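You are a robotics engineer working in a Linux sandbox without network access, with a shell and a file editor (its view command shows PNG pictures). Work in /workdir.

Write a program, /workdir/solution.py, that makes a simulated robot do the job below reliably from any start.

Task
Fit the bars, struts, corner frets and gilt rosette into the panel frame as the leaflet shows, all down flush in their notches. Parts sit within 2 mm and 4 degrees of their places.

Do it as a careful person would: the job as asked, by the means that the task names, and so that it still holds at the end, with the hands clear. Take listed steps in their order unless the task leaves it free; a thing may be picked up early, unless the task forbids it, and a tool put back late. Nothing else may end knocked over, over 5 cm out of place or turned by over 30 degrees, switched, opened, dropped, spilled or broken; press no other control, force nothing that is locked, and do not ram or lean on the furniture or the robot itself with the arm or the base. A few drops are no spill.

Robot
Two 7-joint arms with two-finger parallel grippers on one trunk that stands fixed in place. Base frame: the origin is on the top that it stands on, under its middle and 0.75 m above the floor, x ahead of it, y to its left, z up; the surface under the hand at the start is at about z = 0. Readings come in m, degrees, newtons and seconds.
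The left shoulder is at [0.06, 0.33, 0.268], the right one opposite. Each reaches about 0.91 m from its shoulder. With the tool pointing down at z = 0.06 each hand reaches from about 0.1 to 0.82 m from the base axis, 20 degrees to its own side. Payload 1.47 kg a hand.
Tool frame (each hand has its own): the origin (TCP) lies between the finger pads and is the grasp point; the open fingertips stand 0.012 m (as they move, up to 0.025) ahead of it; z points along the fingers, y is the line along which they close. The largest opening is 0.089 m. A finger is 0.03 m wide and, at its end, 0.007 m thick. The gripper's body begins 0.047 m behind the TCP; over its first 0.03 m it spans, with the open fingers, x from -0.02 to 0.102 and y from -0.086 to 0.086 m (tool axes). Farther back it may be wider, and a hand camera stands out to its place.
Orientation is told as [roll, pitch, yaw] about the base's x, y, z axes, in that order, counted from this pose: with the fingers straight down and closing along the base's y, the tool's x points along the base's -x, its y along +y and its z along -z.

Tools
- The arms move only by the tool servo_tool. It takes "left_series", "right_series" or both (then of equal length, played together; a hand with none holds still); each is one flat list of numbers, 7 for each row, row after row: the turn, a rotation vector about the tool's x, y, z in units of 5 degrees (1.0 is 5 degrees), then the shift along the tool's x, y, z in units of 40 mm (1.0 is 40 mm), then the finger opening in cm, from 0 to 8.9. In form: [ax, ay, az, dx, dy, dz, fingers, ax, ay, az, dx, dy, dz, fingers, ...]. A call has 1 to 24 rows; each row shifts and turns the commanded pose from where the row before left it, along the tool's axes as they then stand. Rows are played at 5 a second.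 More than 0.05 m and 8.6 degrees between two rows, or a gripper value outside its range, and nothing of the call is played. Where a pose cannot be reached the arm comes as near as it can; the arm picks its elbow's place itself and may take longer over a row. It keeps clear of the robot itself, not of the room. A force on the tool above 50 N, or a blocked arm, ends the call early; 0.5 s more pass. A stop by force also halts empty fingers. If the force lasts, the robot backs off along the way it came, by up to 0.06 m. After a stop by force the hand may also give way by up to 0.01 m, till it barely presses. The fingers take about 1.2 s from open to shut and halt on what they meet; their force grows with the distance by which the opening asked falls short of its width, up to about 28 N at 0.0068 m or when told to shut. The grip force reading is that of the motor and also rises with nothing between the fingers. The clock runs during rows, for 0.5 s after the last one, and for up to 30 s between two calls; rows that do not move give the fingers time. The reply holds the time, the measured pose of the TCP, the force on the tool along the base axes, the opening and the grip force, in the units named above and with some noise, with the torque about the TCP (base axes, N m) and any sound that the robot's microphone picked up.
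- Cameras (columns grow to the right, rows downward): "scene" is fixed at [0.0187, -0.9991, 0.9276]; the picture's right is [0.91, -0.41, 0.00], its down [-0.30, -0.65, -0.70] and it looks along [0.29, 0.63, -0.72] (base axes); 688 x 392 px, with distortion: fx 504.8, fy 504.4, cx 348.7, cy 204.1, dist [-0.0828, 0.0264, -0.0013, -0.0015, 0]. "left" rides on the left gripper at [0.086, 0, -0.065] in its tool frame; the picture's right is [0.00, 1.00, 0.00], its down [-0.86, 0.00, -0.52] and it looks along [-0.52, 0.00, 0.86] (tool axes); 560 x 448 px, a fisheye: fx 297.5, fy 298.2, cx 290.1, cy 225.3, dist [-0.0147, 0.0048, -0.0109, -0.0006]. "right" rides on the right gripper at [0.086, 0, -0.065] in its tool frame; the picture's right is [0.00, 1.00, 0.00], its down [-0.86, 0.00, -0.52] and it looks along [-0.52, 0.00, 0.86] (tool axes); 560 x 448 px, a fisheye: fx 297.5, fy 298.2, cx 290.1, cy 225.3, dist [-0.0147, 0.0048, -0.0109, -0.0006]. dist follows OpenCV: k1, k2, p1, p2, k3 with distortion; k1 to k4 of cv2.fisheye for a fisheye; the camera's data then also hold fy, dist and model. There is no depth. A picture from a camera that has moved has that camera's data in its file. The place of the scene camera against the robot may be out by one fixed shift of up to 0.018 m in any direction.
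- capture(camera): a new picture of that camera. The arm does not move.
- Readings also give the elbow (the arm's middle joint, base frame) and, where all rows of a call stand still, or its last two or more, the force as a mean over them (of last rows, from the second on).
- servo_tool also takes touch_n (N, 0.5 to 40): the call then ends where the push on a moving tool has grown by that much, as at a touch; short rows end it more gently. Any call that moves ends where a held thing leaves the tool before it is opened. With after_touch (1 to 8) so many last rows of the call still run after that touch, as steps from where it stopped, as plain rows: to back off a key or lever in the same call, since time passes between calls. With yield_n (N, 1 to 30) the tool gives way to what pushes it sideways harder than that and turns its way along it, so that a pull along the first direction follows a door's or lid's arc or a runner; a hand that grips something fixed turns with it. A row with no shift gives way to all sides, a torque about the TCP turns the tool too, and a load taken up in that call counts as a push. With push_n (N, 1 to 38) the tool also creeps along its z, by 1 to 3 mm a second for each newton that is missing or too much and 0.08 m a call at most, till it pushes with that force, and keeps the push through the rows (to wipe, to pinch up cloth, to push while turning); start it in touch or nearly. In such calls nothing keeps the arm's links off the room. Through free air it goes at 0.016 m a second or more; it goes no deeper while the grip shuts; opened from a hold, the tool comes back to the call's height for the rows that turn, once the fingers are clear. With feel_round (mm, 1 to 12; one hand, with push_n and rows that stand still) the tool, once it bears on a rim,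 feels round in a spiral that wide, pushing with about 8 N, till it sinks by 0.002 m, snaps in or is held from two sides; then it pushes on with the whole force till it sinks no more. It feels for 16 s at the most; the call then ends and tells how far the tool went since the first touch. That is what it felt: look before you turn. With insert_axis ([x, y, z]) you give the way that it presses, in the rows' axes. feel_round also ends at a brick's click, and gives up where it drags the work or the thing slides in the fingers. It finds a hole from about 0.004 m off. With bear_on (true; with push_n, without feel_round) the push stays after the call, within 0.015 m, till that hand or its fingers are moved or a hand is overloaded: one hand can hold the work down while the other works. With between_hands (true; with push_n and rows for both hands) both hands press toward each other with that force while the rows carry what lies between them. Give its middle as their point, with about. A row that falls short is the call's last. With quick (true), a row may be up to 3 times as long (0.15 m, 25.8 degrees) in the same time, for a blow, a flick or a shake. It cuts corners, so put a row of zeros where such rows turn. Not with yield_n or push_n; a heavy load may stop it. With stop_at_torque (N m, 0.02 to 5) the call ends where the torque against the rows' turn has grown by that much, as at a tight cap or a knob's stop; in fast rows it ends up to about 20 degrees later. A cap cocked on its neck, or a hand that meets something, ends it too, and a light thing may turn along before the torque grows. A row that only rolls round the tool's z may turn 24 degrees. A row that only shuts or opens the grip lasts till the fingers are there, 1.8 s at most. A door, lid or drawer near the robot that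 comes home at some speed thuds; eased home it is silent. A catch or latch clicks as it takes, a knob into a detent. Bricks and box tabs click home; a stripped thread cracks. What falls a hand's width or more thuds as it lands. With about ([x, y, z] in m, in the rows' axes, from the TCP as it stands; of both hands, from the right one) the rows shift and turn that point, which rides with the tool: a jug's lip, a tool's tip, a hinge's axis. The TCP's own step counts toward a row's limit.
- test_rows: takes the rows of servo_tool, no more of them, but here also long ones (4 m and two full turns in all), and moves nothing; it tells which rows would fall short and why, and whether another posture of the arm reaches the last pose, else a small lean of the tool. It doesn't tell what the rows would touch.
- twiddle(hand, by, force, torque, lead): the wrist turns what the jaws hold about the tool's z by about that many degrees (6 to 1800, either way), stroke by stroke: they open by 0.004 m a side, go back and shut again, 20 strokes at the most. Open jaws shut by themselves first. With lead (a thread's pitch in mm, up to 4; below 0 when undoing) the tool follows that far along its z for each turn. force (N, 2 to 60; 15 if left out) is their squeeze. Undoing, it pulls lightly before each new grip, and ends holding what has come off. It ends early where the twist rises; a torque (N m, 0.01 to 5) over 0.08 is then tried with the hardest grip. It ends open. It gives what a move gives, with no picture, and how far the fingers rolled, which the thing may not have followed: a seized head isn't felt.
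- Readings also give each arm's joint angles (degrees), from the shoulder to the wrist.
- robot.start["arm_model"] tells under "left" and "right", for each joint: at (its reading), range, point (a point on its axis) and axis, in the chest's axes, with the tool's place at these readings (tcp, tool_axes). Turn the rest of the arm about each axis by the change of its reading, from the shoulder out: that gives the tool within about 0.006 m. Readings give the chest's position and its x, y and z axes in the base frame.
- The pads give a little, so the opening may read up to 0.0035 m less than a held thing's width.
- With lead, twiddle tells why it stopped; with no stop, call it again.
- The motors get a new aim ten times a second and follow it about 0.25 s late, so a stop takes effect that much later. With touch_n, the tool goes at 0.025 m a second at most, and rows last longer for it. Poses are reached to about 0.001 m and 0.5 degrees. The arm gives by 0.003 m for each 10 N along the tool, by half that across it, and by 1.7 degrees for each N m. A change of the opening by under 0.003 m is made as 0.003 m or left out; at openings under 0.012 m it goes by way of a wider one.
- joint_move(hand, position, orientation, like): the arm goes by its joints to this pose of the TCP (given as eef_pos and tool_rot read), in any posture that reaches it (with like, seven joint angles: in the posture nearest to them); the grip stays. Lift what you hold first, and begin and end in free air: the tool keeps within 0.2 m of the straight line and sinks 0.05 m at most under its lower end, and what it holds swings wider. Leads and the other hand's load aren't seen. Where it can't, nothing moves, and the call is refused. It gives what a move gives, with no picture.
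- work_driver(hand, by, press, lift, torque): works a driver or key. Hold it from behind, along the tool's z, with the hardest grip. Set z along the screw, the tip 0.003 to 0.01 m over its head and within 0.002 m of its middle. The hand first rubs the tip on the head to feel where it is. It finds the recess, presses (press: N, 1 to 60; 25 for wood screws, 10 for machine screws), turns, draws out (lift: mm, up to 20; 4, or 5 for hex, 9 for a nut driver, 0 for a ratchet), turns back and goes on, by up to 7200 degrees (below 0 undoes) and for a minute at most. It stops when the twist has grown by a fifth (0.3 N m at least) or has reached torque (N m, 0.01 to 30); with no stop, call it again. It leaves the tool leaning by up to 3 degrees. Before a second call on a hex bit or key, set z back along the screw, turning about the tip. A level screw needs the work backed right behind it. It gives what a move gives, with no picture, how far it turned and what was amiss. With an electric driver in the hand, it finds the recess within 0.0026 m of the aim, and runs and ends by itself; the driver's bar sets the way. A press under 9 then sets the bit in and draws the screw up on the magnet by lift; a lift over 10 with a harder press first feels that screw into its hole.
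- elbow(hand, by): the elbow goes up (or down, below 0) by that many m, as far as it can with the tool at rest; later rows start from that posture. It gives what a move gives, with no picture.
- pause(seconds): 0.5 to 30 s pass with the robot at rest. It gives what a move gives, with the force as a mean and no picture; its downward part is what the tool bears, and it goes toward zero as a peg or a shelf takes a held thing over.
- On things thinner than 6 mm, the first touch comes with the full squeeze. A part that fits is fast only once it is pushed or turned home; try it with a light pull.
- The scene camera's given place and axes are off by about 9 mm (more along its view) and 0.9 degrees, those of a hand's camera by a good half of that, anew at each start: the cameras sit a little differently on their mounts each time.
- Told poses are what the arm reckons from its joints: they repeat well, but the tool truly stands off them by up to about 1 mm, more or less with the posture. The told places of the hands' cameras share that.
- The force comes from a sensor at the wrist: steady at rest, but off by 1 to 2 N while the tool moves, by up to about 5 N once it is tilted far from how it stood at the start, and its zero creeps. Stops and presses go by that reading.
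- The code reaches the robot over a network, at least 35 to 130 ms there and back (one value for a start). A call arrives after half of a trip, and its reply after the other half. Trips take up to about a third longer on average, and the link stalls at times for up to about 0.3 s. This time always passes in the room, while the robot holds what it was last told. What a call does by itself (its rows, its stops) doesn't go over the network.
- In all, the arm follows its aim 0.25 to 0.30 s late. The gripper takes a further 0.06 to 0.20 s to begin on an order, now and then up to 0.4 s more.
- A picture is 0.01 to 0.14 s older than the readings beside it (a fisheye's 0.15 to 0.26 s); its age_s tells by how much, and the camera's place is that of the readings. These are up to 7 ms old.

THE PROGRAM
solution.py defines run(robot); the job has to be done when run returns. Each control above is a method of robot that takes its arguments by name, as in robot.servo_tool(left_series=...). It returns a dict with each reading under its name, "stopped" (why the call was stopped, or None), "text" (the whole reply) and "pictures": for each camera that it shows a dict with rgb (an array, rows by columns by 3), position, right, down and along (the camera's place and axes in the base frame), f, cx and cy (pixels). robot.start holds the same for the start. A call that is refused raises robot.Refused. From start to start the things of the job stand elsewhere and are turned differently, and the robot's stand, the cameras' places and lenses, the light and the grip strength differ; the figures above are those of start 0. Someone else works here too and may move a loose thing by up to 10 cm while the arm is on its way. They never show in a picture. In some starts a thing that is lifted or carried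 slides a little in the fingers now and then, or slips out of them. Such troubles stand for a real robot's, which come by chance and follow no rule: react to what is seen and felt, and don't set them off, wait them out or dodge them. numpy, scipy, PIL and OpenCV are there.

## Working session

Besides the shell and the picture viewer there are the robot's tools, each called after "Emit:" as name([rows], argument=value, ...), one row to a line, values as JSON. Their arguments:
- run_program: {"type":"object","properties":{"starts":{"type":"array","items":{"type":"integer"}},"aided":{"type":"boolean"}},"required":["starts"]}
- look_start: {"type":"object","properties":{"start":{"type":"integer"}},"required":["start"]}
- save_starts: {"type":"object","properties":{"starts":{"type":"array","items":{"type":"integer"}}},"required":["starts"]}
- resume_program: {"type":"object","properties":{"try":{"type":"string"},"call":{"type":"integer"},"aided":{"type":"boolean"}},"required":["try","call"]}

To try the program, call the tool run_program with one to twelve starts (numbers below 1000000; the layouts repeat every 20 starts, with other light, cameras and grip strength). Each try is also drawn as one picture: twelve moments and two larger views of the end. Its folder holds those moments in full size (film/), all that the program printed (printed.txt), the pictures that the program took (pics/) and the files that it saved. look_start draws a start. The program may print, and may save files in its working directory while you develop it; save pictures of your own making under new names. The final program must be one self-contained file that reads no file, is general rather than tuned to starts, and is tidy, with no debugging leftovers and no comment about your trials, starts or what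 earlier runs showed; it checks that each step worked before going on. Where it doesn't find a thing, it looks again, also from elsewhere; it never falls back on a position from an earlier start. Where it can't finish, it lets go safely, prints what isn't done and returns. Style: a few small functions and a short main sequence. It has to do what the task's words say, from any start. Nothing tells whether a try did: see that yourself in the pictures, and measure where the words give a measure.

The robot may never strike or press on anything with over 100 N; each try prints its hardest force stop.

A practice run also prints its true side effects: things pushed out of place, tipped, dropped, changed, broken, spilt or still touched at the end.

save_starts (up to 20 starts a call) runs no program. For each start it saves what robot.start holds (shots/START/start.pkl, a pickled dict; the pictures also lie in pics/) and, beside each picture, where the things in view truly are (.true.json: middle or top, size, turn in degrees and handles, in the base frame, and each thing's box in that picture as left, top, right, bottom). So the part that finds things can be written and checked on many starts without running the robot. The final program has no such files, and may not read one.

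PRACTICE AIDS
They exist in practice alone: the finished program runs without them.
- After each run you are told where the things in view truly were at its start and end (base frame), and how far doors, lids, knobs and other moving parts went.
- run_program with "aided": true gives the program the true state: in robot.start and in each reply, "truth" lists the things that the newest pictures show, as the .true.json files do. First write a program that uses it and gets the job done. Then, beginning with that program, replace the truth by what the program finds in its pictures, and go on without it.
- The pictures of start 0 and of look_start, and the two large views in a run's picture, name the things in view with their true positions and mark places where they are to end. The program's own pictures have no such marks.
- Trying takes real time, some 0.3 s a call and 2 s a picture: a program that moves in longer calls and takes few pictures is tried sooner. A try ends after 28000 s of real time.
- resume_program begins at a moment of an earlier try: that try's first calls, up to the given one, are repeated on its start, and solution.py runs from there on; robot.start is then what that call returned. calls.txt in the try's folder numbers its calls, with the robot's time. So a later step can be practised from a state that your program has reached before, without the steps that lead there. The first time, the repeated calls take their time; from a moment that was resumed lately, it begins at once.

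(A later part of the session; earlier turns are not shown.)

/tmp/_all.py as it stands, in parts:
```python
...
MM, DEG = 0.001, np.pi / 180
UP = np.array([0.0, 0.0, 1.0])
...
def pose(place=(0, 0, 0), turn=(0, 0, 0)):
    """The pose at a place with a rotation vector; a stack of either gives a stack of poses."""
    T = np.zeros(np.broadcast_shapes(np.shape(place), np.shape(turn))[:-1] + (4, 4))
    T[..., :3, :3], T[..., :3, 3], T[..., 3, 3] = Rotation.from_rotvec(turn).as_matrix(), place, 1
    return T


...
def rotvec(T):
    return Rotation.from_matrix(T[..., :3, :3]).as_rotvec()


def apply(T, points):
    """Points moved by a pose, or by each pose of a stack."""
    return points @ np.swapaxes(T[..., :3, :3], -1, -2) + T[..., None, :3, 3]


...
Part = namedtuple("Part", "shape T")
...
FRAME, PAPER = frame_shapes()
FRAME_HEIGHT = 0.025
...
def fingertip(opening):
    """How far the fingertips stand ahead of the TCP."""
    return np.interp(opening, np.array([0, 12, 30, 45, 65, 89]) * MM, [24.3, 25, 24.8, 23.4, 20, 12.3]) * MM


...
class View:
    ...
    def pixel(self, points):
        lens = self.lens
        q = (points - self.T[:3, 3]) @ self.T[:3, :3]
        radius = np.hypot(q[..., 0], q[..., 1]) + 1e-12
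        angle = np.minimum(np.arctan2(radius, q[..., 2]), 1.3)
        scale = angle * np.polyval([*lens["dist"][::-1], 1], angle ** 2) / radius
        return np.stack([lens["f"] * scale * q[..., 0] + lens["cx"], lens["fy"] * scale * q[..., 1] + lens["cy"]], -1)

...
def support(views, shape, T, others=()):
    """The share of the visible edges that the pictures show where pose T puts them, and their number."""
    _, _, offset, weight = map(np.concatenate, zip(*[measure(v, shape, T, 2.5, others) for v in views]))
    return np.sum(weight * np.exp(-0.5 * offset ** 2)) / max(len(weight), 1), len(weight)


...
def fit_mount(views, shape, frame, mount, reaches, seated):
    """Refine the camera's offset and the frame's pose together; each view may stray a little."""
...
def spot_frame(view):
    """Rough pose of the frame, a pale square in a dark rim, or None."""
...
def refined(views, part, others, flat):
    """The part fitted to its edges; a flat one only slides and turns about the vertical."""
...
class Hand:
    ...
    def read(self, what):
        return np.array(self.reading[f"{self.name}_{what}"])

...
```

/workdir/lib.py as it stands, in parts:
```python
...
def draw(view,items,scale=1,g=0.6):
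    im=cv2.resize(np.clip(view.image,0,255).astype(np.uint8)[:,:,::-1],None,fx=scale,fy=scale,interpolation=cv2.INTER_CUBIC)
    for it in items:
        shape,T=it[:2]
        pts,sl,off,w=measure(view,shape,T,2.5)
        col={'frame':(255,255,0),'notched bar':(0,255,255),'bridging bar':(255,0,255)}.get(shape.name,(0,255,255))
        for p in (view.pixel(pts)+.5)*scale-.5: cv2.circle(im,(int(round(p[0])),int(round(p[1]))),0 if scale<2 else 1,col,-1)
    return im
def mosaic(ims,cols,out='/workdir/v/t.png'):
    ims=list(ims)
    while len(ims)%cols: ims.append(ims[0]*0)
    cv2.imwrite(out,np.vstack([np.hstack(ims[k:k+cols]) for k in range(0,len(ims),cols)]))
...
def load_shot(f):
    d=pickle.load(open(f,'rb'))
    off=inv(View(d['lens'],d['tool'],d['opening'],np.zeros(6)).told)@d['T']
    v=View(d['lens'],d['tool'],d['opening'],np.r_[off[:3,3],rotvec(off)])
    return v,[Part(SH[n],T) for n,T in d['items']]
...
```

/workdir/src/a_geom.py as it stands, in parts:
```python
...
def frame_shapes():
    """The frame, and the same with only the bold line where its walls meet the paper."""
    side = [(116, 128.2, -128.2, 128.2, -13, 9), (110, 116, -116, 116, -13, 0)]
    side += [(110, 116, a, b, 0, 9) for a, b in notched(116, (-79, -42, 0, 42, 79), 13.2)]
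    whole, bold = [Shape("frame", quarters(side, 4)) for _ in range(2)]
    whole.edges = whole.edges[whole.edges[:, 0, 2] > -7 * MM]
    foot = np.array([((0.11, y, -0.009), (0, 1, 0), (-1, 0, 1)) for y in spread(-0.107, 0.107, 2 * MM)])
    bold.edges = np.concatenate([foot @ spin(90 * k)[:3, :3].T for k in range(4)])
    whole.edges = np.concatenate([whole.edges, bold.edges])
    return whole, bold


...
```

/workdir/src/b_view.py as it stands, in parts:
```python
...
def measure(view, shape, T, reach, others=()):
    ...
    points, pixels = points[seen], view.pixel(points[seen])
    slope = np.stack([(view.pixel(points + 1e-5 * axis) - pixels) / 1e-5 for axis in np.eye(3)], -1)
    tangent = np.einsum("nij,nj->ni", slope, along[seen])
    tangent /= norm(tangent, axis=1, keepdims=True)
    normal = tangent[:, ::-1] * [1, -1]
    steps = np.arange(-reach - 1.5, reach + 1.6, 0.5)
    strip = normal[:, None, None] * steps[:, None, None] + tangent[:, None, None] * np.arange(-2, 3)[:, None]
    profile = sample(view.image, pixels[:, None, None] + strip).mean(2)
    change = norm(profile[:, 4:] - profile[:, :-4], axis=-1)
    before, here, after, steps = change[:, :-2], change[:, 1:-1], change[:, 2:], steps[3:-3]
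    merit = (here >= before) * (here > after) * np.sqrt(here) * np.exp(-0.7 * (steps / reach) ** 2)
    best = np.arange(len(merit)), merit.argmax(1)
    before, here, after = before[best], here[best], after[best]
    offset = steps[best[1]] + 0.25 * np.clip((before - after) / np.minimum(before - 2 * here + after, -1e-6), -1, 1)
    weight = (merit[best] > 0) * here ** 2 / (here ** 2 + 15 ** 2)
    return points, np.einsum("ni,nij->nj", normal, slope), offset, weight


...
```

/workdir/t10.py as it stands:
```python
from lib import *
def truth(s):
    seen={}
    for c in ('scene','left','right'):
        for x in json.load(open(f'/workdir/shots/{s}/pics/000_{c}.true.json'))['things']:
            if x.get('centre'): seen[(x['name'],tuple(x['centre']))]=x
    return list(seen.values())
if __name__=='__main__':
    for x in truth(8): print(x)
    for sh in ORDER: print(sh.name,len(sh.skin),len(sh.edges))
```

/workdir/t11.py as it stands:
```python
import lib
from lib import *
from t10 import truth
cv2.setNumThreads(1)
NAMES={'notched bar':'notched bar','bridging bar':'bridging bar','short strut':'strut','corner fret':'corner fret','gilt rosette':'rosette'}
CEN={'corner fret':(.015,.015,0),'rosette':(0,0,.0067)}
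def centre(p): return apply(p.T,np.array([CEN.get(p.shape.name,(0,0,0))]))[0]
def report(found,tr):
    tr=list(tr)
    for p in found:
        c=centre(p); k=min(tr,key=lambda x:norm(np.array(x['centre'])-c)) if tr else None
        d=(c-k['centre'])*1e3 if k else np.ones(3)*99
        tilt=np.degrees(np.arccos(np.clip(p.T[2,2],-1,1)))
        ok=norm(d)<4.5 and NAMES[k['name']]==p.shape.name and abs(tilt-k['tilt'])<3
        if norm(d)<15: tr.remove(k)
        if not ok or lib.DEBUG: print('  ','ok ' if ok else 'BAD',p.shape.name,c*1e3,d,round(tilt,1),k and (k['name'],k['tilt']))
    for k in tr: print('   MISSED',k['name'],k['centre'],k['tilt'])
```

```bash
cd /workdir && for r in 007_start4 008_start5 009_start24 009_start25; do echo $r; f=runs/$r/log.txt; [ -f $f ] || f=runs/$r/printed.txt; grep -A12 "^pick" $f | grep -E "^pick|^held" | awk '/^pick/{p=1;printf "%s | ", substr($0,1,50);next} p{print substr($0,1,48);p=0}' | cut -c1-110 | head -16; done; cat src/exp3.py; grep -c . runs/010_start25/log.txt; grep -l feel_round src/* *.py
```

```text
007_start4
008_start5
pick notched bar moved [0.73 0.01 0.03] [0.   0.   | held [-0.36  0.25  0.14] [ 0.05 -0.62 -0.25] (np
pick notched bar moved [-0.18  0.18  0.04] [ 0.    | held [-0.16 -0.14  0.13] [ 0.    0.13 -0.21] (np
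pick bridging bar moved [ 0.82 -0.25  0.01] [ 0.   | held [0.54 0.52 0.12] [ 0.04 -0.44 -0.11] (np.fl
pick bridging bar moved [ 0.28 -0.36  0.02] [ 0.   | held [ 0.23  0.51 -0.05] [ 0.06 -0.43 -0.39] (np
pick strut moved [-0.18 -1.16  0.02] [-0.    0.    | held [-0.49  0.64 -0.02] [ 0.03 -0.32  0.2 ] (np
pick strut moved [ 0.48 -0.62  0.02] [ 0.    0.    | held [-0.82 -0.19 -0.07] [-0.02 -0.74 -0.04] (np
pick strut moved [ 0.26 -0.79  0.01] [ 0.    0.    | held [-0.13  0.14  0.04] [ 0.01 -0.46  0.08] (np
pick strut moved [-0.06 -0.98  0.02] [ 0.    0.    | held [-0.29 -0.05 -0.01] [-0.   -0.47 -0.02] (np
pick corner fret moved [-0.76 -0.88 -0.01] [ 0.    | held [-0.16  0.09 -0.14] [ 0.   -0.34  0.02] (np
pick corner fret moved [ 0.56 -0.8   0.01] [-0.    | held [-0.16 -0.27  0.08] [-0.04 -0.08  0.09] (np
pick corner fret moved [-0.11 -0.93  0.01] [-0.    | held [-0.48  0.53  0.02] [ 0.03 -0.23 -0.04] (np
009_start24
pick notched bar moved [ 0.55 -0.17  0.01] [-0.    | held [0.37 0.6  0.45] [ 0.03 -0.64 -0.  ] 0.807 
pick notched bar moved [ 0.5  -0.32 -0.01] [-0.    | held [0.16 0.3  0.35] [ 0.02 -0.55 -0.19] 0.821 
pick bridging bar moved [ 0.04 -0.26  0.03] [-0.   | held [ 0.65 -0.68  0.01] [-0.05 -0.39 -0.14] 0.7
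pick bridging bar moved [ 0.06 -0.15  0.02] [-0.   | held [ 0.31 -0.56 -0.11] [-0.05  0.07 -0.17] 0.7
pick strut moved [ 0.71 -0.11  0.01] [-0.   -0.    | held [-0.61 -0.13 -0.02] [-0.   -0.16 -0.02] 0.6
pick strut moved [-0.19 -0.    0.02] [-0.    0.    | held [-0.5   0.75 -0.15] [ 0.04 -0.66  0.23] 0.7
pick strut moved [0.1  0.03 0.01] [0.   0.   0.02] | held [ 0.24 -0.36  0.08] [-0.02 -0.5  -0.1 ] 0.7
pick strut moved [ 0.27  0.22 -0.91] [-2.25  1.18  | held [-0.15  0.2   0.12] [0.01 0.5  0.06] 0.637 
pick strut moved [ 0.41 -0.05 -0.3 ] [5.35 1.41 0. | held [ 0.87  0.14 -0.01] [ 0.01 -0.28  0.05] 0.5
pick strut moved [1.47 0.95 0.02] [0.   0.   2.54] | held [-2.81  0.08 -0.26] [-0.    0.26  0.03] 0.4
pick strut moved [ 0.16 -0.45  0.02] [-0.   -0.    | held [-0.88 -0.1  -0.05] [ 0.   -0.45  0.  ] 0.8
pick strut moved [0.42 0.14 0.01] [-0.   -0.    0. | held [-0.5   0.42 -0.19] [ 0.01 -0.49 -0.03] 0.5
pick corner fret moved [ 0.32 -0.15  0.02] [-0.    | held [-0.91  0.47  0.04] [ 0.01 -0.25 -0.01] 0.7
009_start25
pick notched bar moved [ 0.39 -0.13 -0.01] [ 0.    | held [0.39 0.66 0.29] [ 0.05 -0.58 -0.32] 0.763 
pick notched bar moved [ 0.28 -0.28  0.03] [-0.    | held [0.99 0.88 0.24] [ 0.06 -0.93 -0.34] 0.706 
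pick bridging bar moved [ 0.01 -0.2   0.01] [ 0.   | held [ 0.51  1.03 -0.14] [ 0.08 -0.49 -0.19] 0.7
pick bridging bar moved [ 0.11 -0.4  -0.01] [ 0.   | held [-0.53  0.38  0.09] [ 0.03 -0.62 -0.1 ] 0.7
pick strut moved [ 0.02 -1.01  0.01] [-0.    0.    | held [-0.16  0.71 -0.  ] [ 0.03 -0.12  0.3 ] 0.7
pick strut moved [-0.44 -0.56  0.01] [ 0.    0.    | held [-0.17  0.7   0.04] [ 0.04 -0.11  0.11] 0.7
pick strut moved [ 0.34 -0.88  0.  ] [-0.    0.    | pick strut moved [ 0.73 -0.88 -0.  ] [ 0.    0.    | pick
pick strut moved [ 0.36  0.52 -0.54] [-1.19 -1.59  | held [-0.58  0.25 -0.08] [ 0.    0.01 -0.02] 0.4
pick strut moved [-0.13 -0.39  0.01] [ 0.    0.    | held [-0.7   0.15 -0.05] [ 0.01 -0.38  0.06] 0.7
pick strut moved [ 0.58 -1.61  0.86] [-3.   -1.    | held [-0.2   0.17  0.  ] [ 0.03 -0.47  0.04] 0.7
pick strut moved [-0.26 -0.06 -0.06] [-1.56  1.35  | held [-0.66  0.28 -0.09] [ 0.02 -0.37  0.11] 0.6
pick strut moved [0.14 0.25 0.01] [-0.   -0.   -0. | held [-0.6   0.39 -0.07] [ 0.02 -0.41  0.11] 0.8
pick corner fret moved [-0.13  0.02  0.01] [-0.    | held [-0.73  0.19 -0.25] [ 0.03 -0.11 -0.  ] 0.7
pick corner fret moved [ 0.06 -0.39  0.01] [-0.    | held [-0.5   0.32 -0.03] [ 0.05 -0.4  -0.05] 0.8


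def run(robot):
    hand = Hand(robot, "right")
    hand.opening = 0
    seat = raised(hand.aim, -0.021)
    log('seat', seat[:3, 3] * 1e3, seat[:3, 0], hand.read('ft_force'), hand.read('ft_torque'))
    hand.move(raised(seat, 0.012), pace=0.003)
    for dx in (-2, -1.6, -1.2, -0.8, -0.4, 0, 0.4, 0.8, 1.2, 1.6, 2):
        at = seat @ pose((dx * MM, 0, 0))
        hand.play([raised(at, 0.011), raised(at, 0.011)])
        F0, T0 = hand.read('ft_force'), hand.read('ft_torque')
        hand.play([raised(at, 0.009), raised(at, 0.0075), raised(at, 0.006), raised(at, 0.006), raised(at, 0.006)])
        R = seat[:3, :3]
        log('probe', dx, (inv(seat) @ hand.tool)[:3, 3] * 1e3, 'F', (hand.read('ft_force') - F0) @ R, 'T', (hand.read('ft_torque') - T0) @ R)
35
```

```bash
cd /workdir && for r in 009_start24 009_start25; do echo $r; grep -E "^=====|SETBACK|^placed|^down|^calib" runs/$r/log.txt | cut -c1-130 | tail -n +14 | head -64; done
```

```text
009_start24
calibrate right [-0.86 -2.46  1.28] [387.   -26.09  26.01] [-0.03  0.01 -0.01] [0.65, 0.73, 0.8, 0.71, 0.75, 0.73]
===== strut seat cost 0.72 width 0.012 open 0.024 lift 0.0 tips [-0.  0. -5.] [-0.  0. -1.] at [ 497.69 -322.63   21.37] [0. 0. 1.
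down [0. 0. 0.] lift 0.0 at [0.65 0.45 6.81]
placed height -0.485 [-0.32 -0.3  -0.  ] [ 0.    0.   -0.09] 0.854
===== strut seat cost 0.763 width 0.012 open 0.024 lift 0.0 tips [-0.  0. -5.] [-0.  0. -1.] at [ 491.96 -205.93   21.46] [ 0. -0.
down [0. 0. 0.] lift 0.0 at [-0.37  0.12 15.23]
down [0.7 0.3 0. ] lift 0.0 at [ 0.96 -0.17  6.14]
placed height -1.363 [-0.14 -0.13 -0.  ] [-0.   -0.   -0.05] 0.82
===== strut seat cost 1.112 width 0.012 open 0.024 lift 0.0 tips [ 0.  0. -5.] [ 0.  0. -1.] at [ 484.65 -262.84   21.38] [-0. -0.
down [0. 0. 0.] lift 0.0 at [-0.24  0.1   7.25]
placed height 5.773 [-0.02  0.22  0.01] [ 0.    0.   -0.27] 0.807
SETBACK the strut does not sit flush
calibrate right [-1.   -2.74  1.05] [387.16 -25.9   26.15] [0.   0.08 0.1 ] [0.66, 0.7, 0.74, 0.69, 0.72, 0.72]
===== strut seat cost 0.348 width 0.012 open 0.024 lift 0.0 tips [-1.53 -0.   -4.88] [-0.16 -0.   -0.99] at [386.74  53.43  30.89]
down [0. 0. 0.] lift 0.0 at [ 0.25 -0.07  7.81]
placed height 5.845 [-0.02 -0.29  0.01] [-0.  -0.  -0.6] 0.795
SETBACK the strut does not sit flush
calibrate right [-1.08 -2.85  1.22] [386.87 -25.99  25.99] [0.05 0.08 0.23] [0.67, 0.69, 0.75, 0.69, 0.72, 0.71]
===== strut seat cost 1.092 width 0.012 open 0.024 lift 0.0 tips [-1.34  0.   -4.9 ] [-0.14  0.   -0.99] at [386.1   57.53  30.49]
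down [0. 0. 0.] lift 0.0 at [ 0.1  -0.08  4.23]
placed height 5.758 [2.44 0.21 0.02] [0.  0.  0.3] 0.766
SETBACK the strut does not sit flush
calibrate right [-1.05 -2.77  0.9 ] [386.58 -26.16  26.24] [0.05 0.07 0.35] [0.65, 0.69, 0.76, 0.7, 0.71, 0.72]
===== strut seat cost 1.338 width 0.012 open 0.024 lift 0.0 tips [0.  0.  0.5] [ 0.  0. -1.] at [ 385.55 -106.39   25.12] [-0.  0.
SETBACK the strut has slid in the fingers
calibrate right [-3.61 -5.37 11.08] [381.11 -32.23  26.96] [0.05 0.08 2.24] [0.41, 0.33, 0.31, 0.39, 0.3, 0.24]
SETBACK the right hand fell short of its goal
calibrate right [-0.81 -2.62  0.94] [386.56 -26.02  26.36] [0.05 0.07 0.25] [0.66, 0.71, 0.76, 0.69, 0.72, 0.73]
===== strut seat cost 0.749 width 0.012 open 0.024 lift 0.0 tips [ 0.  0. -5.] [ 0.  0. -1.] at [ 467.13 -248.87   21.19] [-0.  0.
down [0. 0. 0.] lift 0.0 at [0.07 0.22 6.73]
placed height -1.163 [-0.86  0.05 -0.02] [-0.  -0.   0.1] 0.803
===== strut seat cost 6.113 width 0.012 open 0.024 lift 0.0 tips [12.5 -0.  -5. ] [ 0. -0. -1.] at [ 532.12 -389.73   21.13] [-0. 
down [0. 0. 0.] lift 0.0 at [-0.06 -0.49  6.95]
placed height -1.036 [ 0.09 -0.29 -0.  ] [-0.   -0.   -0.02] 0.707
===== corner fret seat cost 5.007 width 0.012 open 0.024 lift 0.007 tips [ 0.  23.5  2.5] [ 0. -0. -1.] at [ 401.8  -280.92   21.2
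down [0. 0. 0.] lift 7.0 at [-0.46 -0.62  7.77]
placed height 6.917 [0.36 0.81 0.01] [ 0.01 -0.    5.16] 0.474
SETBACK the corner fret does not sit flush
calibrate right [-1.9  -4.15 11.31] [381.5  -31.67  25.56] [0.03 0.13 2.16] [0.37, 0.37, 0.38, 0.42, 0.34, 0.21]
SETBACK the right hand fell short of its goal
calibrate right [-1.12 -3.83 10.53] [381.31 -31.71  26.58] [0.03 0.14 2.25] [0.38, 0.35, 0.34, 0.41, 0.32, 0.18]
SETBACK the right hand fell short of its goal
calibrate right [-1.37 -3.81 11.46] [381.28 -31.66  25.6 ] [0.03 0.13 2.19] [0.38, 0.37, 0.38, 0.43, 0.34, 0.2]
SETBACK the right hand fell short of its goal
calibrate right [-0.75 -3.34 10.47] [380.91 -31.85  26.84] [0.03 0.14 2.29] [0.38, 0.35, 0.32, 0.41, 0.33, 0.21]
SETBACK the right hand fell short of its goal
calibrate right [-2.53 -3.67 11.  ] [381.51 -31.22  25.61] [0.03 0.13 2.23] [0.39, 0.38, 0.39, 0.44, 0.32, 0.22]
SETBACK the right hand fell short of its goal
calibrate right [-2.27 -6.47 11.18] [380.91 -32.1   26.75] [0.03 0.14 2.4 ] [0.38, 0.34, 0.29, 0.36, 0.31, 0.2]
SETBACK the right hand fell short of its goal
calibrate right [-1.78 -4.07 11.4 ] [381.63 -31.48  25.57] [0.03 0.13 2.19] [0.39, 0.38, 0.38, 0.43, 0.34, 0.21]
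SETBACK the right hand fell short of its goal
calibrate right [-2.27 -5.82 11.32] [380.75 -32.07  26.83] [0.03 0.14 2.31] [0.38, 0.33, 0.32, 0.36, 0.31, 0.23]
SETBACK the right hand fell short of its goal
calibrate right [-2.21 -4.92 10.36] [381.18 -31.5   26.42] [0.03 0.14 1.99] [0.38, 0.36, 0.38, 0.41, 0.28, 0.2]
SETBACK the right hand fell short of its goal
calibrate right [-2.47 -4.52 10.21] [381.21 -31.49  26.86] [0.04 0.14 1.96] [0.38, 0.35, 0.35, 0.41, 0.28, 0.19]
SETBACK the right hand fell short of its goal
calibrate right [-1.94 -4.26 10.5 ] [381.13 -31.61  26.78] [0.03 0.14 2.27] [0.39, 0.35, 0.31, 0.41, 0.29, 0.18]
SETBACK the right hand fell short of its goal
calibrate right [-1.79 -4.22 11.27] [381.73 -31.47  25.61] [0.03 0.13 2.1 ] [0.38, 0.38, 0.37, 0.44, 0.35, 0.21]
SETBACK the right hand fell short of its goal
calibrate right [-2.53 -3.96 10.24] [380.84 -31.18  26.76] [0.03 0.14 2.08] [0.37, 0.35, 0.36, 0.38, 0.27, 0.2]
SETBACK the right hand fell short of its goal
009_start25
calibrate right [  2.16  -7.18 -14.43] [387.98  23.69  25.03] [ 0.05 -0.03  0.21] [0.71, 0.72, 0.76, 0.71, 0.77, 0.77]
===== strut seat cost 0.274 width 0.012 open 0.024 lift 0.0 tips [-0.  0. -5.] [-0.  0. -1.] at [ 460.3  -341.47   21.01] [0. 0. 1
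down [0. 0. 0.] lift 0.0 at [-0.05 -0.05 -0.29]
placed height -0.094 [-0.12  0.04 -0.01] [-0.   -0.    0.38] 0.821
===== strut seat cost 0.869 width 0.012 open 0.024 lift 0.0 tips [-0. -0. -5.] [-0. -0. -1.] at [ 492.98 -155.68   20.81] [0. 0. 1
down [0. 0. 0.] lift 0.0 at [ 0.25 -0.    7.25]
placed height 0.274 [ 0.25 -0.24 -0.  ] [-0.   0.   0.3] 0.747
===== strut seat cost 2.257 width 0.012 open 0.02 lift 0.0 tips [ 0.  0. -2.] [ 0.  0. -1.] at [ 492.57 -255.54   21.14] [-0. -0. 
SETBACK the fingers met something
calibrate right [  2.06  -7.35 -14.79] [388.04  23.81  25.32] [0.05 0.07 0.17] [0.7, 0.69, 0.73, 0.74, 0.77, 0.77]
===== strut seat cost 2.46 width 0.012 open 0.02 lift 0.0 tips [-0.  0. -2.] [-0.  0. -1.] at [ 492.89 -255.62   21.03] [ 0. -0.  
SETBACK the fingers met something
calibrate right [  2.24  -7.26 -15.05] [387.9   23.94  25.57] [0.05 0.07 0.1 ] [0.7, 0.69, 0.74, 0.74, 0.76, 0.76]
===== strut seat cost 2.514 width 0.012 open 0.02 lift 0.0 tips [ 0. -0. -2.] [ 0. -0. -1.] at [ 492.94 -255.85   21.19] [-0.  0. 
SETBACK the fingers met something
calibrate right [  2.41  -7.03 -15.4 ] [388.14  23.82  25.94] [0.05 0.07 0.08] [0.69, 0.7, 0.72, 0.76, 0.76, 0.76]
===== strut seat cost 3.706 width 0.012 open 0.024 lift 0.0 tips [ 7.  0. -2.] [ 0.  0. -1.] at [ 492.74 -255.8    21.25] [-0.  0.
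down [0. 0. 0.] lift 0.0 at [-0.18  0.05 15.06]
down [0.7 0.3 0. ] lift 0.0 at [1.35 0.08 7.56]
placed height 5.789 [0.8  0.02 0.01] [-0.   -0.   -0.22] 0.793
SETBACK the strut does not sit flush
calibrate right [  2.39  -6.96 -15.78] [388.13  23.62  26.34] [0.03 0.07 0.01] [0.69, 0.69, 0.71, 0.74, 0.75, 0.74]
===== strut seat cost 2.027 width 0.012 open 0.024 lift 0.0 tips [-2.3  -0.   -1.58] [-0.35 -0.   -0.94] at [388.03 104.05  30.87]
down [0. 0. 0.] lift 0.0 at [0.09 0.06 8.  ]
down [0.7 0.3 0. ] lift 0.0 at [ 1.17 -0.23  7.84]
placed height 5.308 [ 2.08 -0.4   0.  ] [ 0.   -0.   -0.28] 0.754
SETBACK the strut does not sit flush
calibrate right [  1.89  -6.88 -15.53] [388.15  23.95  26.07] [-0.01  0.09  0.02] [0.68, 0.69, 0.72, 0.74, 0.75, 0.75]
===== strut seat cost 0.965 width 0.012 open 0.024 lift 0.0 tips [-0.  0. -2.] [-0.  0. -1.] at [ 464.32 -282.35   21.4 ] [0. 0. 1
down [0. 0. 0.] lift 0.0 at [0.04 0.34 6.93]
placed height 3.848 [-1.11 -0.03 -0.01] [0.   0.   0.05] 0.758
SETBACK the strut does not sit flush
calibrate right [  2.17  -6.85 -15.93] [387.99  24.05  26.31] [-0.02  0.07  0.13] [0.7, 0.68, 0.69, 0.72, 0.73, 0.73]
===== strut seat cost 1.157 width 0.012 open 0.024 lift 0.0 tips [ 1.04  0.   -1.92] [ 0.16  0.   -0.99] at [387.86 106.45  30.39]
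down [0. 0. 0.] lift 0.0 at [-0.7   0.37  7.96]
placed height 5.546 [-1.06  0.36  0.01] [-0.   -0.    0.11] 0.794
SETBACK the strut does not sit flush
calibrate right [  1.92  -7.02 -15.72] [388.49  23.89  26.21] [0.   0.11 0.03] [0.69, 0.68, 0.69, 0.7, 0.74, 0.73]
===== strut seat cost 0.677 width 0.012 open 0.024 lift 0.0 tips [-1.48  0.   -4.88] [-0.16  0.   -0.99] at [388.5  104.61  30.49]
down [0. 0. 0.] lift 0.0 at [-0.21 -0.02 -0.15]
placed height -1.287 [ 0.43 -0.11 -0.01] [-0.  -0.  -0.2] 0.847
===== strut seat cost 1.312 width 0.012 open 0.024 lift 0.0 tips [ 7.  0. -2.] [ 0.  0. -1.] at [309.2   24.04  25.35] [-0.  0.  1
down [0. 0. 0.] lift 0.0 at [ 0.6   0.28 -0.33]
placed height -1.135 [-0.6  0.  -0. ] [-0.   -0.    0.08] 0.807
===== corner fret seat cost 4.708 width 0.012 open 0.024 lift 0.007 tips [ 0.   24.33  0.59] [ 0.    0.21 -0.98] at [ 379.27 -325.
down [0. 0. 0.] lift 7.0 at [-0.01  0.5   6.81]
placed height -1.372 [ 0.03  0.15 -0.01] [0.   0.   0.36] 0.843
===== corner fret seat cost 5.125 width 0.012 open 0.024 lift 0.007 tips [24.33 -0.    0.59] [ 0.21 -0.   -0.98] at [ 316.78 -170.
down [0. 0. 0.] lift 7.0 at [ 0.64 -0.22  7.36]
placed height 7.032 [ 0.87 -0.2   0.01] [-0.   0.   0.3] 0.359
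SETBACK the corner fret does not sit flush
calibrate right [ 2.05 -5.99 -4.8 ] [382.76  20.9   26.02] [-0.04  0.13  1.9 ] [0.42, 0.36, 0.32, 0.31, 0.26, 0.12]
SETBACK the right hand fell short of its goal
calibrate right [ 1.18 -6.03 -4.35] [382.62  19.88  26.33] [-0.04  0.13  2.07] [0.41, 0.32, 0.28, 0.32, 0.25, 0.16]
SETBACK the right hand fell short of its goal
calibrate right [-0.4  -3.75 -7.66] [384.08  23.86  26.36] [-0.03  0.13  0.92] [0.4, 0.4, 0.46, 0.35, 0.32, 0.31]
SETBACK the right hand fell short of its goal
calibrate right [ 0.99 -6.68 -4.51] [382.42  19.9   26.15] [-0.04  0.13  1.81] [0.41, 0.32, 0.3, 0.31, 0.29, 0.15]
SETBACK the right hand fell short of its goal
calibrate right [-0.94 -4.67 -8.3 ] [384.71  23.82  26.  ] [-0.03  0.13  1.03] [0.39, 0.38, 0.45, 0.31, 0.31, 0.27]
SETBACK the right hand fell short of its goal
calibrate right [-1.   -2.41 -5.37] [384.7   23.39  25.84] [-0.03  0.13 -0.01] [0.41, 0.36, 0.37, 0.36, 0.32, 0.36]
SETBACK the right hand fell short of its goal
calibrate right [ 2.84 -4.22 -8.97] [385.53  24.26  25.81] [-0.03  0.13  0.36] [0.39, 0.37, 0.45, 0.38, 0.35, 0.37]
```

```bash
cd /workdir && grep -E "^flush strut|^calib" runs/009_start24/log.txt | cut -c1-130 | head -22; grep -B8 -m1 "met something" runs/009_start25/log.txt | cut -c1-250; cat > t17.py <<'E'
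from t13 import *
v,items=load_shot(sorted(glob.glob('runs/009_start25/s0*_pick.pkl'))[6])
print(items[0].T)
mosaic([draw(v,items,2)],1)
E
python3 t17.py
```

```text
calibrate left [ 2.07  4.43 -8.72] [387.22 -25.17  25.4 ] [0.   0.   0.04] [0.67, 0.7, 0.78, 0.7, 0.74, 0.73]
calibrate right [-0.86 -2.46  1.28] [387.   -26.09  26.01] [-0.03  0.01 -0.01] [0.65, 0.73, 0.8, 0.71, 0.75, 0.73]
calibrate right [-1.   -2.74  1.05] [387.16 -25.9   26.15] [0.   0.08 0.1 ] [0.66, 0.7, 0.74, 0.69, 0.72, 0.72]
flush strut [-0.2   0.08  0.07] [-0.44 -1.   -0.1 ] stray 0.772 0.732 0.703
flush strut [-0.9   0.32  0.41] [ 0.14 -0.57 -0.21] stray 1.25 0.673 0.569
calibrate right [-1.08 -2.85  1.22] [386.87 -25.99  25.99] [0.05 0.08 0.23] [0.67, 0.69, 0.75, 0.69, 0.72, 0.71]
flush strut [-0.26  0.06 -0.05] [-0.17 -0.98 -0.08] stray 0.758 0.715 0.689
flush strut [-0.82  0.4   0.31] [ 0.07 -0.47 -0.19] stray 1.104 0.676 0.531
calibrate right [-1.05 -2.77  0.9 ] [386.58 -26.16  26.24] [0.05 0.07 0.35] [0.65, 0.69, 0.76, 0.7, 0.71, 0.72]
flush strut [-0.39  0.12  0.26] [-0.43 -0.93  0.03] stray 0.996 0.729 0.69
flush strut [-0.81  0.37 -0.09] [ 0.27 -0.25 -0.27] stray 1.031 0.694 0.574
calibrate right [-3.61 -5.37 11.08] [381.11 -32.23  26.96] [0.05 0.08 2.24] [0.41, 0.33, 0.31, 0.39, 0.3, 0.24]
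calibrate right [-0.81 -2.62  0.94] [386.56 -26.02  26.36] [0.05 0.07 0.25] [0.66, 0.71, 0.76, 0.69, 0.72, 0.73]
flush strut [-0.29  0.1  -0.04] [ 0.03 -0.84 -0.06] stray 0.681 0.732 0.701
flush strut [-0.82  0.4   0.22] [ 0.25 -0.46 -0.25] stray 1.045 0.689 0.542
calibrate right [-1.9  -4.15 11.31] [381.5  -31.67  25.56] [0.03 0.13 2.16] [0.37, 0.37, 0.38, 0.42, 0.34, 0.21]
calibrate right [-1.12 -3.83 10.53] [381.31 -31.71  26.58] [0.03 0.14 2.25] [0.38, 0.35, 0.34, 0.41, 0.32, 0.18]
calibrate right [-1.37 -3.81 11.46] [381.28 -31.66  25.6 ] [0.03 0.13 2.19] [0.38, 0.37, 0.38, 0.43, 0.34, 0.2]
calibrate right [-0.75 -3.34 10.47] [380.91 -31.85  26.84] [0.03 0.14 2.29] [0.38, 0.35, 0.32, 0.41, 0.33, 0.21]
calibrate right [-2.53 -3.67 11.  ] [381.51 -31.22  25.61] [0.03 0.13 2.23] [0.39, 0.38, 0.39, 0.44, 0.32, 0.22]
calibrate right [-2.27 -6.47 11.18] [380.91 -32.1   26.75] [0.03 0.14 2.4 ] [0.38, 0.34, 0.29, 0.36, 0.31, 0.2]
calibrate right [-1.78 -4.07 11.4 ] [381.63 -31.48  25.57] [0.03 0.13 2.19] [0.39, 0.38, 0.38, 0.43, 0.34, 0.21]
   shot 48 placed
===== strut seat cost 2.257 width 0.012 open 0.02 lift 0.0 tips [ 0.  0. -2.] [ 0.  0. -1.] at [ 492.57 -255.54   21.14] [-0. -0.  1.]
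   play 2 {} [466.9  23.6 104. ] err [-0.05  0.2  -0.3 ] [0.05 0.   0.05] F [ 0.  -0.2  0.3] [0.04 0.   0.  ] 0.0 277.9  
   play 9 {} [ 492.3 -255.9  108.5] err [-0.27 -0.36 -0.64] [-0.    0.1  -0.14] F [ 0.  -0.3  0.2] [0.06 0.   0.01] 0.0201 280.3  
pick strut moved [ 0.34 -0.88  0.  ] [-0.    0.   -0.03] 0.824 79 [(0.78, 12), (0.83, 67)]
   shot 49 pick
   play 2 {} [ 493.3 -256.1   73.9] err [ 0.39  0.32 -0.25] [-0.1   0.1  -0.11] F [-0.2 -0.4  0.4] [ 0.07 -0.03  0.  ] 0.0201 281.5  
   play 8 {'touch_n': 5} [ 493.8 -256.    47.3] err [0.89 0.42 3.15] [-0.1   0.1  -0.11] F [-0.4  0.2  1.1] [-0.03 -0.06  0.01] 0.0201 283.9 stopped in row 8 (right hand): the force on the tool changed by as much as was asked; the  
SETBACK the fingers met something
[[-1.    0.04  0.    0.49]
 [-0.04 -1.   -0.   -0.26]
 [ 0.   -0.    1.    0.02]
 [ 0.    0.    0.    1.  ]]
```

View /workdir/v/t.png

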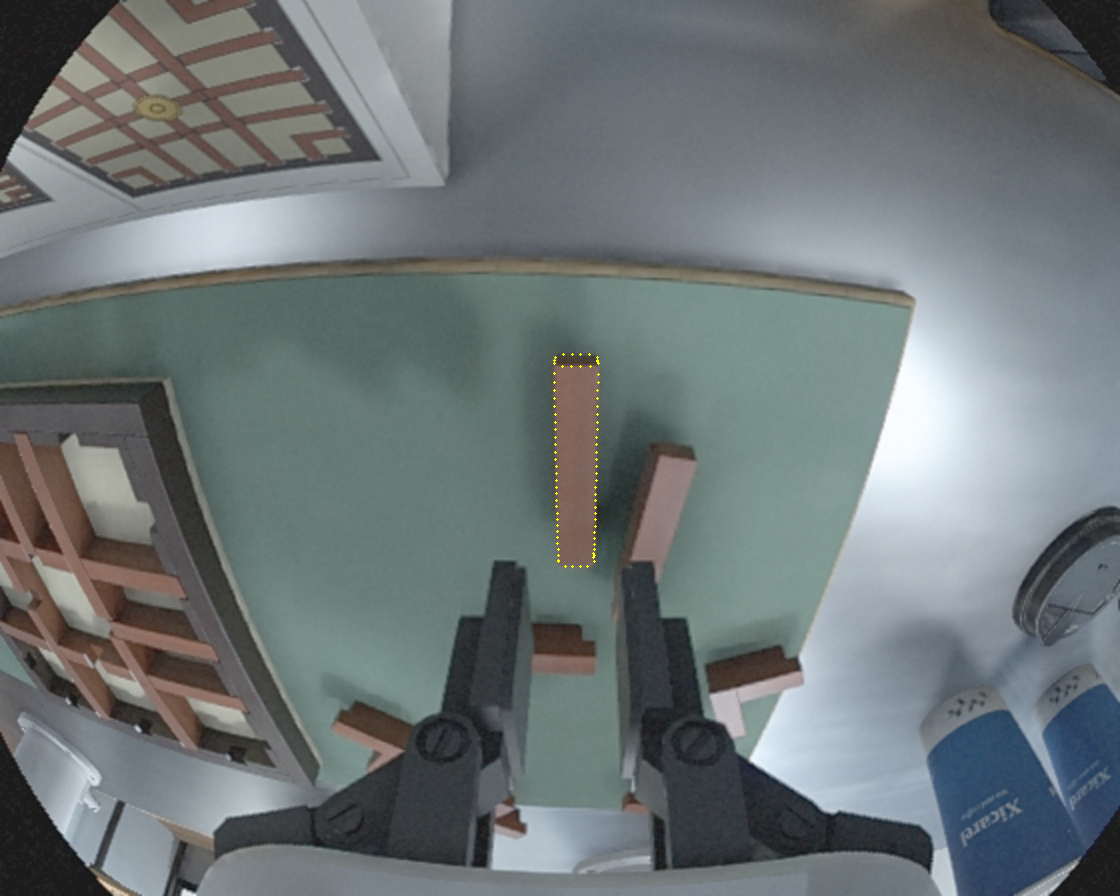

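```bash
cd /workdir && cat > t17.py <<'E'
from t13 import *
v,items=load_shot(sorted(glob.glob('runs/009_start25/s0*_pick.pkl'))[6])
s,loose=load_shot(sorted(glob.glob('runs/009_start25/s0*_survey.pkl'))[7])
nb=[p for p in loose if abs(p.T[0,3]-.465)<.005 and abs(p.T[1,3]+.2815)<.005][0]
nb2=refined([v],nb,[],True)[0]
for n in (nb,nb2):
  P=apply(inv(items[0].T)@n.T,n.shape.edges[:,0]); P=P[(abs(P[:,0])<.016)&(P[:,2]>0.008)]
  print(P[np.argsort(abs(P[:,1]))[:3]]*1e3)
for d in (0,8,10,12,15,20,25,30,40):
  print(d,[ (v.pixel(apply(v.tool,np.array([[.015,v.opening/2+t*MM,fingertip(v.opening)-d*MM]])))[0]*2).round() for t in (0,7,12)])
E
python3 t17.py
```

```text
[[14.47 20.21  8.9 ]
 [12.02 20.61  8.9 ]
 [ 9.56 21.    8.9 ]]
[[14.39 21.06  8.89]
 [11.94 21.45  8.89]
 [ 9.48 21.85  8.89]]
0 [array([617., 557.]), array([649., 557.]), array([672., 557.])]
8 [array([619., 583.]), array([653., 583.]), array([677., 582.])]
10 [array([619., 590.]), array([654., 589.]), array([678., 589.])]
12 [array([620., 597.]), array([655., 596.]), array([679., 596.])]
15 [array([620., 607.]), array([656., 607.]), array([681., 606.])]
20 [array([621., 626.]), array([658., 626.]), array([684., 625.])]
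25 [array([623., 646.]), array([661., 645.]), array([688., 645.])]
30 [array([624., 667.]), array([663., 666.]), array([691., 665.])]
40 [array([627., 713.]), array([669., 712.]), array([698., 711.])]
```

```bash
cd /workdir && grep -vE "   play" runs/009_start24/log.txt | grep -B24 -A8 "385.55 -106.39   25.12. .-0.  0.  1.\]$" | grep -v "shot.*frame" | cut -c1-180 | tail -32
```

```text
flush notched bar [-0.03  0.24 -0.37] [ 0.47 -0.08  0.06] stray 0.59 0.726 0.715
flush notched bar [ 0.16 -0.   -0.55] [ 0.39  0.22 -0.03] stray 1.034 0.727 0.709
flush bridging bar [-0.06  0.09  0.  ] [1.1  0.21 0.11] stray 0.636 0.766 0.748
flush bridging bar [0.07 0.08 0.  ] [ 0.28 -0.14  0.11] stray 0.439 0.754 0.736
flush strut [-0.39  0.12  0.26] [-0.43 -0.93  0.03] stray 0.996 0.729 0.69
flush strut [-0.81  0.37 -0.09] [ 0.27 -0.25 -0.27] stray 1.031 0.694 0.574
   found corner fret [ 402.04 -280.92   21.26] [0. 0. 1.] 0.686
   found corner fret [ 234.52 -252.64   21.18] [ 0. -0.  1.] 0.731
   found strut [ 385.55 -106.39   25.12] [-0.  0.  1.] 0.573
   found corner fret [ 372.46 -385.93   21.13] [0. 0. 1.] 0.679
   found corner fret [ 353.95 -218.02   21.23] [0. 0. 1.] 0.676
   found rosette [ 266.03 -397.4    21.17] [-0.  0.  1.] 0.748
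   found strut [ 532.58 -389.51   21.1 ] [-0. -0.  1.] 0.692
   shot 92 survey
   shot 93 survey
   shot 94 survey
   shot 95 survey
   shot 96 survey
   shot 97 survey
===== strut seat cost 1.338 width 0.012 open 0.024 lift 0.0 tips [0.  0.  0.5] [ 0.  0. -1.] at [ 385.55 -106.39   25.12] [-0.  0.  1.]
pick strut moved [1.47 0.95 0.02] [0.   0.   2.54] 0.75 68 [(0.53, 8), (0.78, 60)]
   shot 98 pick
held [-2.81  0.08 -0.26] [-0.    0.26  0.03] 0.465 32 [(0.45, 16), (0.48, 16)] frame [-0.24 -0.69 -0.04] [-0.01 -0.01  0.06] 0.705
   shot 99 held
SETBACK the strut has slid in the fingers
set down [-0.31  0.03 -1.26]
calibrate right [-3.61 -5.37 11.08] [381.11 -32.23  26.96] [0.05 0.08 2.24] [0.41, 0.33, 0.31, 0.39, 0.3, 0.24]
```

```bash
cd /workdir && cat > t18.py <<'E'
# calibration bench: all views at once, several reaches
from lib import *
cv2.setNumThreads(1)
def level(T): return pose([*T[:2,3],FRAME_HEIGHT],UP*rotvec(T)[2])
def go(views,frame,mount,reach,seated):
    frame,mount=fit_mount(views,PAPER,level(frame),mount,np.geomspace(reach,4,5),seated)
    frame,mount=fit_mount(views,FRAME,level(frame),mount,(4,3,2,1.5),seated)
    s=[support([v],FRAME,frame,[(a,frame@T) for a,T in seated])[0] for v in views]
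    return min(s),frame,mount
for run in sys.argv[1:]:
    fs=sorted(glob.glob(f'runs/{run}/s*_frame.pkl'))
    groups=[fs[k:k+6] for k in range(0,len(fs),6)]
    for gi in [0,1,4,5,7,9]:
        if gi>=len(groups): break
        L=[load_shot(f) for f in groups[gi]]; views=[l[0] for l in L]; items=L[0][1]
        frame=items[0].T; seated=[Part(p.shape,inv(frame)@p.T) for p in items[1:]]
        for v in views: v.mount(np.zeros(6))
        f0=spot_frame(views[0])
        if f0 is None: print(run,gi,'no spot'); f0=frame
        out=[]; t=time.time()
        for reach in (6,12,20,30):
            s,f,m=go(views,f0,np.zeros(6),reach,seated); out.append(f'{s:.2f} {m[:3]*1e3}')
        print(run,gi,len(seated),(f0-frame)[:2,3]*1e3,*out,round(time.time()-t,1),flush=True)
E
python3 t18.py 009_start24 & python3 t18.py 009_start25 008_start5; wait
```

```text
009_start24 0 0 [-2.32  5.57] 0.26 [-4.23 -0.4  -0.49] 0.67 [ 2.07  4.25 -8.42] 0.67 [ 2.07  4.25 -8.42] 0.67 [ 2.07  4.25 -8.42] 14.7
009_start25 0 0 [ 5.21 -0.14] 0.63 [-0.63 -2.33 -3.8 ] 0.63 [-0.63 -2.33 -3.8 ] 0.63 [-0.63 -2.33 -3.8 ] 0.63 [-0.63 -2.33 -3.8 ] 14.9
009_start25 1 4 [5.72 8.21] 0.18 [-3.14 -1.2  -2.08] 0.17 [-3.95 -1.03 -1.93] 0.29 [-0.17 -0.97 -1.38] 0.30 [-0.98 -1.05 -1.79] 8.3
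009_start24 1 4 [-3.4   4.09] 0.65 [-0.84 -2.86  2.11] 0.65 [-0.85 -2.86  2.11] 0.65 [-0.85 -2.86  2.11] 0.65 [-0.85 -2.86  2.11] 8.5
009_start24 4 6 [-1.28  4.16] 0.36 [-1.13 -1.77  2.52] 0.66 [-1.07 -3.1   1.95] 0.66 [-1.07 -3.09  1.95] 0.66 [-1.07 -3.09  1.95] 8.2
009_start25 4 6 [2.46 7.78] 0.19 [-6.94 -1.75 -2.  ] 0.19 [ 1.37 -1.14 -1.86] 0.30 [-0.54 -0.99 -1.88] 0.27 [-3.02 -0.44  0.02] 8.2
009_start24 5 6 [3.99 9.43] 0.67 [-1.2  -2.87  2.12] 0.67 [-1.21 -2.88  2.12] 0.67 [-1.21 -2.88  2.12] 0.67 [-1.21 -2.88  2.12] 4.7
009_start25 5 6 [3.07 4.28] 0.18 [ 2.52 -4.34 -2.47] 0.22 [ 2.65 -3.38 -1.48] 0.25 [ 6.23 -3.14 -2.22] 0.27 [-5.01  1.2   0.57] 4.7
009_start25 7 6 [6.41 4.85] 0.16 [0.17 3.82 0.51] 0.18 [ 2.91 -4.56 -2.21] 0.26 [ 5.24 -3.03 -2.88] 0.26 [1.16 0.32 2.1 ] 11.0
009_start24 7 no spot
009_start24 7 8 [0. 0.] 0.36 [0.76 0.39 3.77] 0.62 [-0.81 -2.79  2.11] 0.62 [-0.82 -2.78  2.12] 0.18 [-0.62  0.45 12.59] 11.1
009_start24 9 no spot
009_start24 9 8 [0. 0.] 0.36 [0.96 0.4  3.64] 0.62 [-0.67 -2.7   2.05] 0.62 [-0.67 -2.7   2.05] 0.18 [-0.88 -2.4  12.3 ] 8.4
009_start25 9 no spot
009_start25 9 9 [0. 0.] 0.30 [-2.42  0.02 -2.96] 0.24 [-1.91 -0.28 -2.22] 0.27 [-4.44  1.1   0.27] 0.14 [ 1.6  -4.37 -4.3 ] 8.6
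```

```bash
cd /workdir && python3 - <<'E'
import re
p='src/b_view.py'; s=open(p).read()
s=s.replace("""    change = norm(profile[:, 4:] - profile[:, :-4], axis=-1)
    before, here, after, steps = change[:, :-2], change[:, 1:-1], change[:, 2:], steps[3:-3]
    merit = (here >= before) * (here > after) * np.sqrt(here) * np.exp(-0.7 * (steps / reach) ** 2)
""","""    slope, jump = np.einsum("ni,nij->nj", normal, slope), profile[:, 4:] - profile[:, :-4]
    change, boldness = norm(jump, axis=-1), 0.5
    if shape is PAPER:
        inward = np.sign(np.sum(slope * outward[seen], axis=1, keepdims=True))
        change, boldness = np.maximum(jump.sum(-1) * inward, 0), 2
    before, here, after, steps = change[:, :-2], change[:, 1:-1], change[:, 2:], steps[3:-3]
    merit = (here >= before) * (here > after) * here ** boldness * np.exp(-0.7 * (steps / reach) ** 2)
""")
s=s.replace("""    return points, np.einsum("ni,nij->nj", normal, slope), offset, weight
""","""    return points, slope, offset, weight
""")
open(p,'w').write(s)
p='src/a_geom.py'; s=open(p).read()
s=s.replace("(0, 1, 0), (-1, 0, 1))","(0, 1, 0), (-1, 0, 0.1))")
open(p,'w').write(s)
E
sed -i 's/for reach in (6,12,20,30)/for reach in (8,20,30,45)/' t18.py; export OMP_NUM_THREADS=1 OPENBLAS_NUM_THREADS=1; python3 t18.py 009_start24 > /tmp/a & python3 t18.py 009_start25 008_start5 >/tmp/b; wait; cat /tmp/a /tmp/b
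```

```text
009_start24 0 0 [-2.32  5.57] 0.67 [ 2.07  4.25 -8.42] 0.67 [ 2.07  4.25 -8.42] 0.67 [ 2.07  4.25 -8.42] 0.67 [ 2.07  4.25 -8.42] 2.4
009_start24 1 4 [-3.4   4.09] 0.65 [-0.85 -2.86  2.11] 0.65 [-0.85 -2.86  2.11] 0.65 [-0.85 -2.86  2.11] 0.65 [-0.85 -2.85  2.11] 2.5
009_start24 4 6 [-1.28  4.16] 0.66 [-1.06 -3.09  1.95] 0.66 [-1.07 -3.09  1.95] 0.66 [-1.07 -3.1   1.95] 0.66 [-1.07 -3.1   1.95] 2.4
009_start24 5 6 [3.99 9.43] 0.67 [-1.21 -2.88  2.12] 0.67 [-1.21 -2.88  2.12] 0.67 [-1.21 -2.88  2.12] 0.67 [-1.21 -2.88  2.12] 2.4
009_start24 7 no spot
009_start24 7 8 [0. 0.] 0.62 [-0.81 -2.79  2.11] 0.62 [-0.81 -2.79  2.11] 0.62 [-0.81 -2.78  2.11] 0.62 [-0.81 -2.79  2.11] 2.4
009_start24 9 no spot
009_start24 9 8 [0. 0.] 0.62 [-0.67 -2.7   2.05] 0.62 [-0.67 -2.7   2.05] 0.62 [-0.67 -2.7   2.05] 0.62 [-0.67 -2.7   2.05] 2.4
009_start25 0 0 [ 5.21 -0.14] 0.63 [-0.63 -2.33 -3.8 ] 0.63 [-0.63 -2.33 -3.8 ] 0.64 [-0.63 -2.33 -3.8 ] 0.63 [-0.63 -2.33 -3.8 ] 2.4
009_start25 1 4 [5.72 8.21] 0.23 [ 3.27 -4.23 -2.12] 0.71 [  2.1   -7.15 -14.51] 0.71 [  2.1   -7.15 -14.51] 0.71 [  2.1   -7.15 -14.51] 2.6
009_start25 4 6 [2.46 7.78] 0.18 [-11.72  -3.81  -2.96] 0.69 [  2.35  -7.21 -14.6 ] 0.69 [  2.34  -7.21 -14.6 ] 0.69 [  2.35  -7.21 -14.6 ] 2.4
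009_start25 5 6 [3.07 4.28] 0.18 [ 2.63 -5.18 -1.9 ] 0.69 [  2.35  -7.3  -14.69] 0.69 [  2.36  -7.3  -14.69] 0.69 [  2.36  -7.3  -14.69] 2.5
009_start25 7 6 [6.41 4.85] 0.18 [ 1.71 -3.7  -2.46] 0.68 [  2.2   -7.25 -14.78] 0.68 [  2.2   -7.25 -14.78] 0.68 [  2.2   -7.24 -14.78] 2.4
009_start25 9 no spot
009_start25 9 9 [0. 0.] 0.26 [-1.11  0.11 -0.52] 0.25 [-1.04  0.41  0.08] 0.26 [-1.31 -1.42 -3.41] 0.31 [-3.5  -1.72 -4.41] 2.6
```

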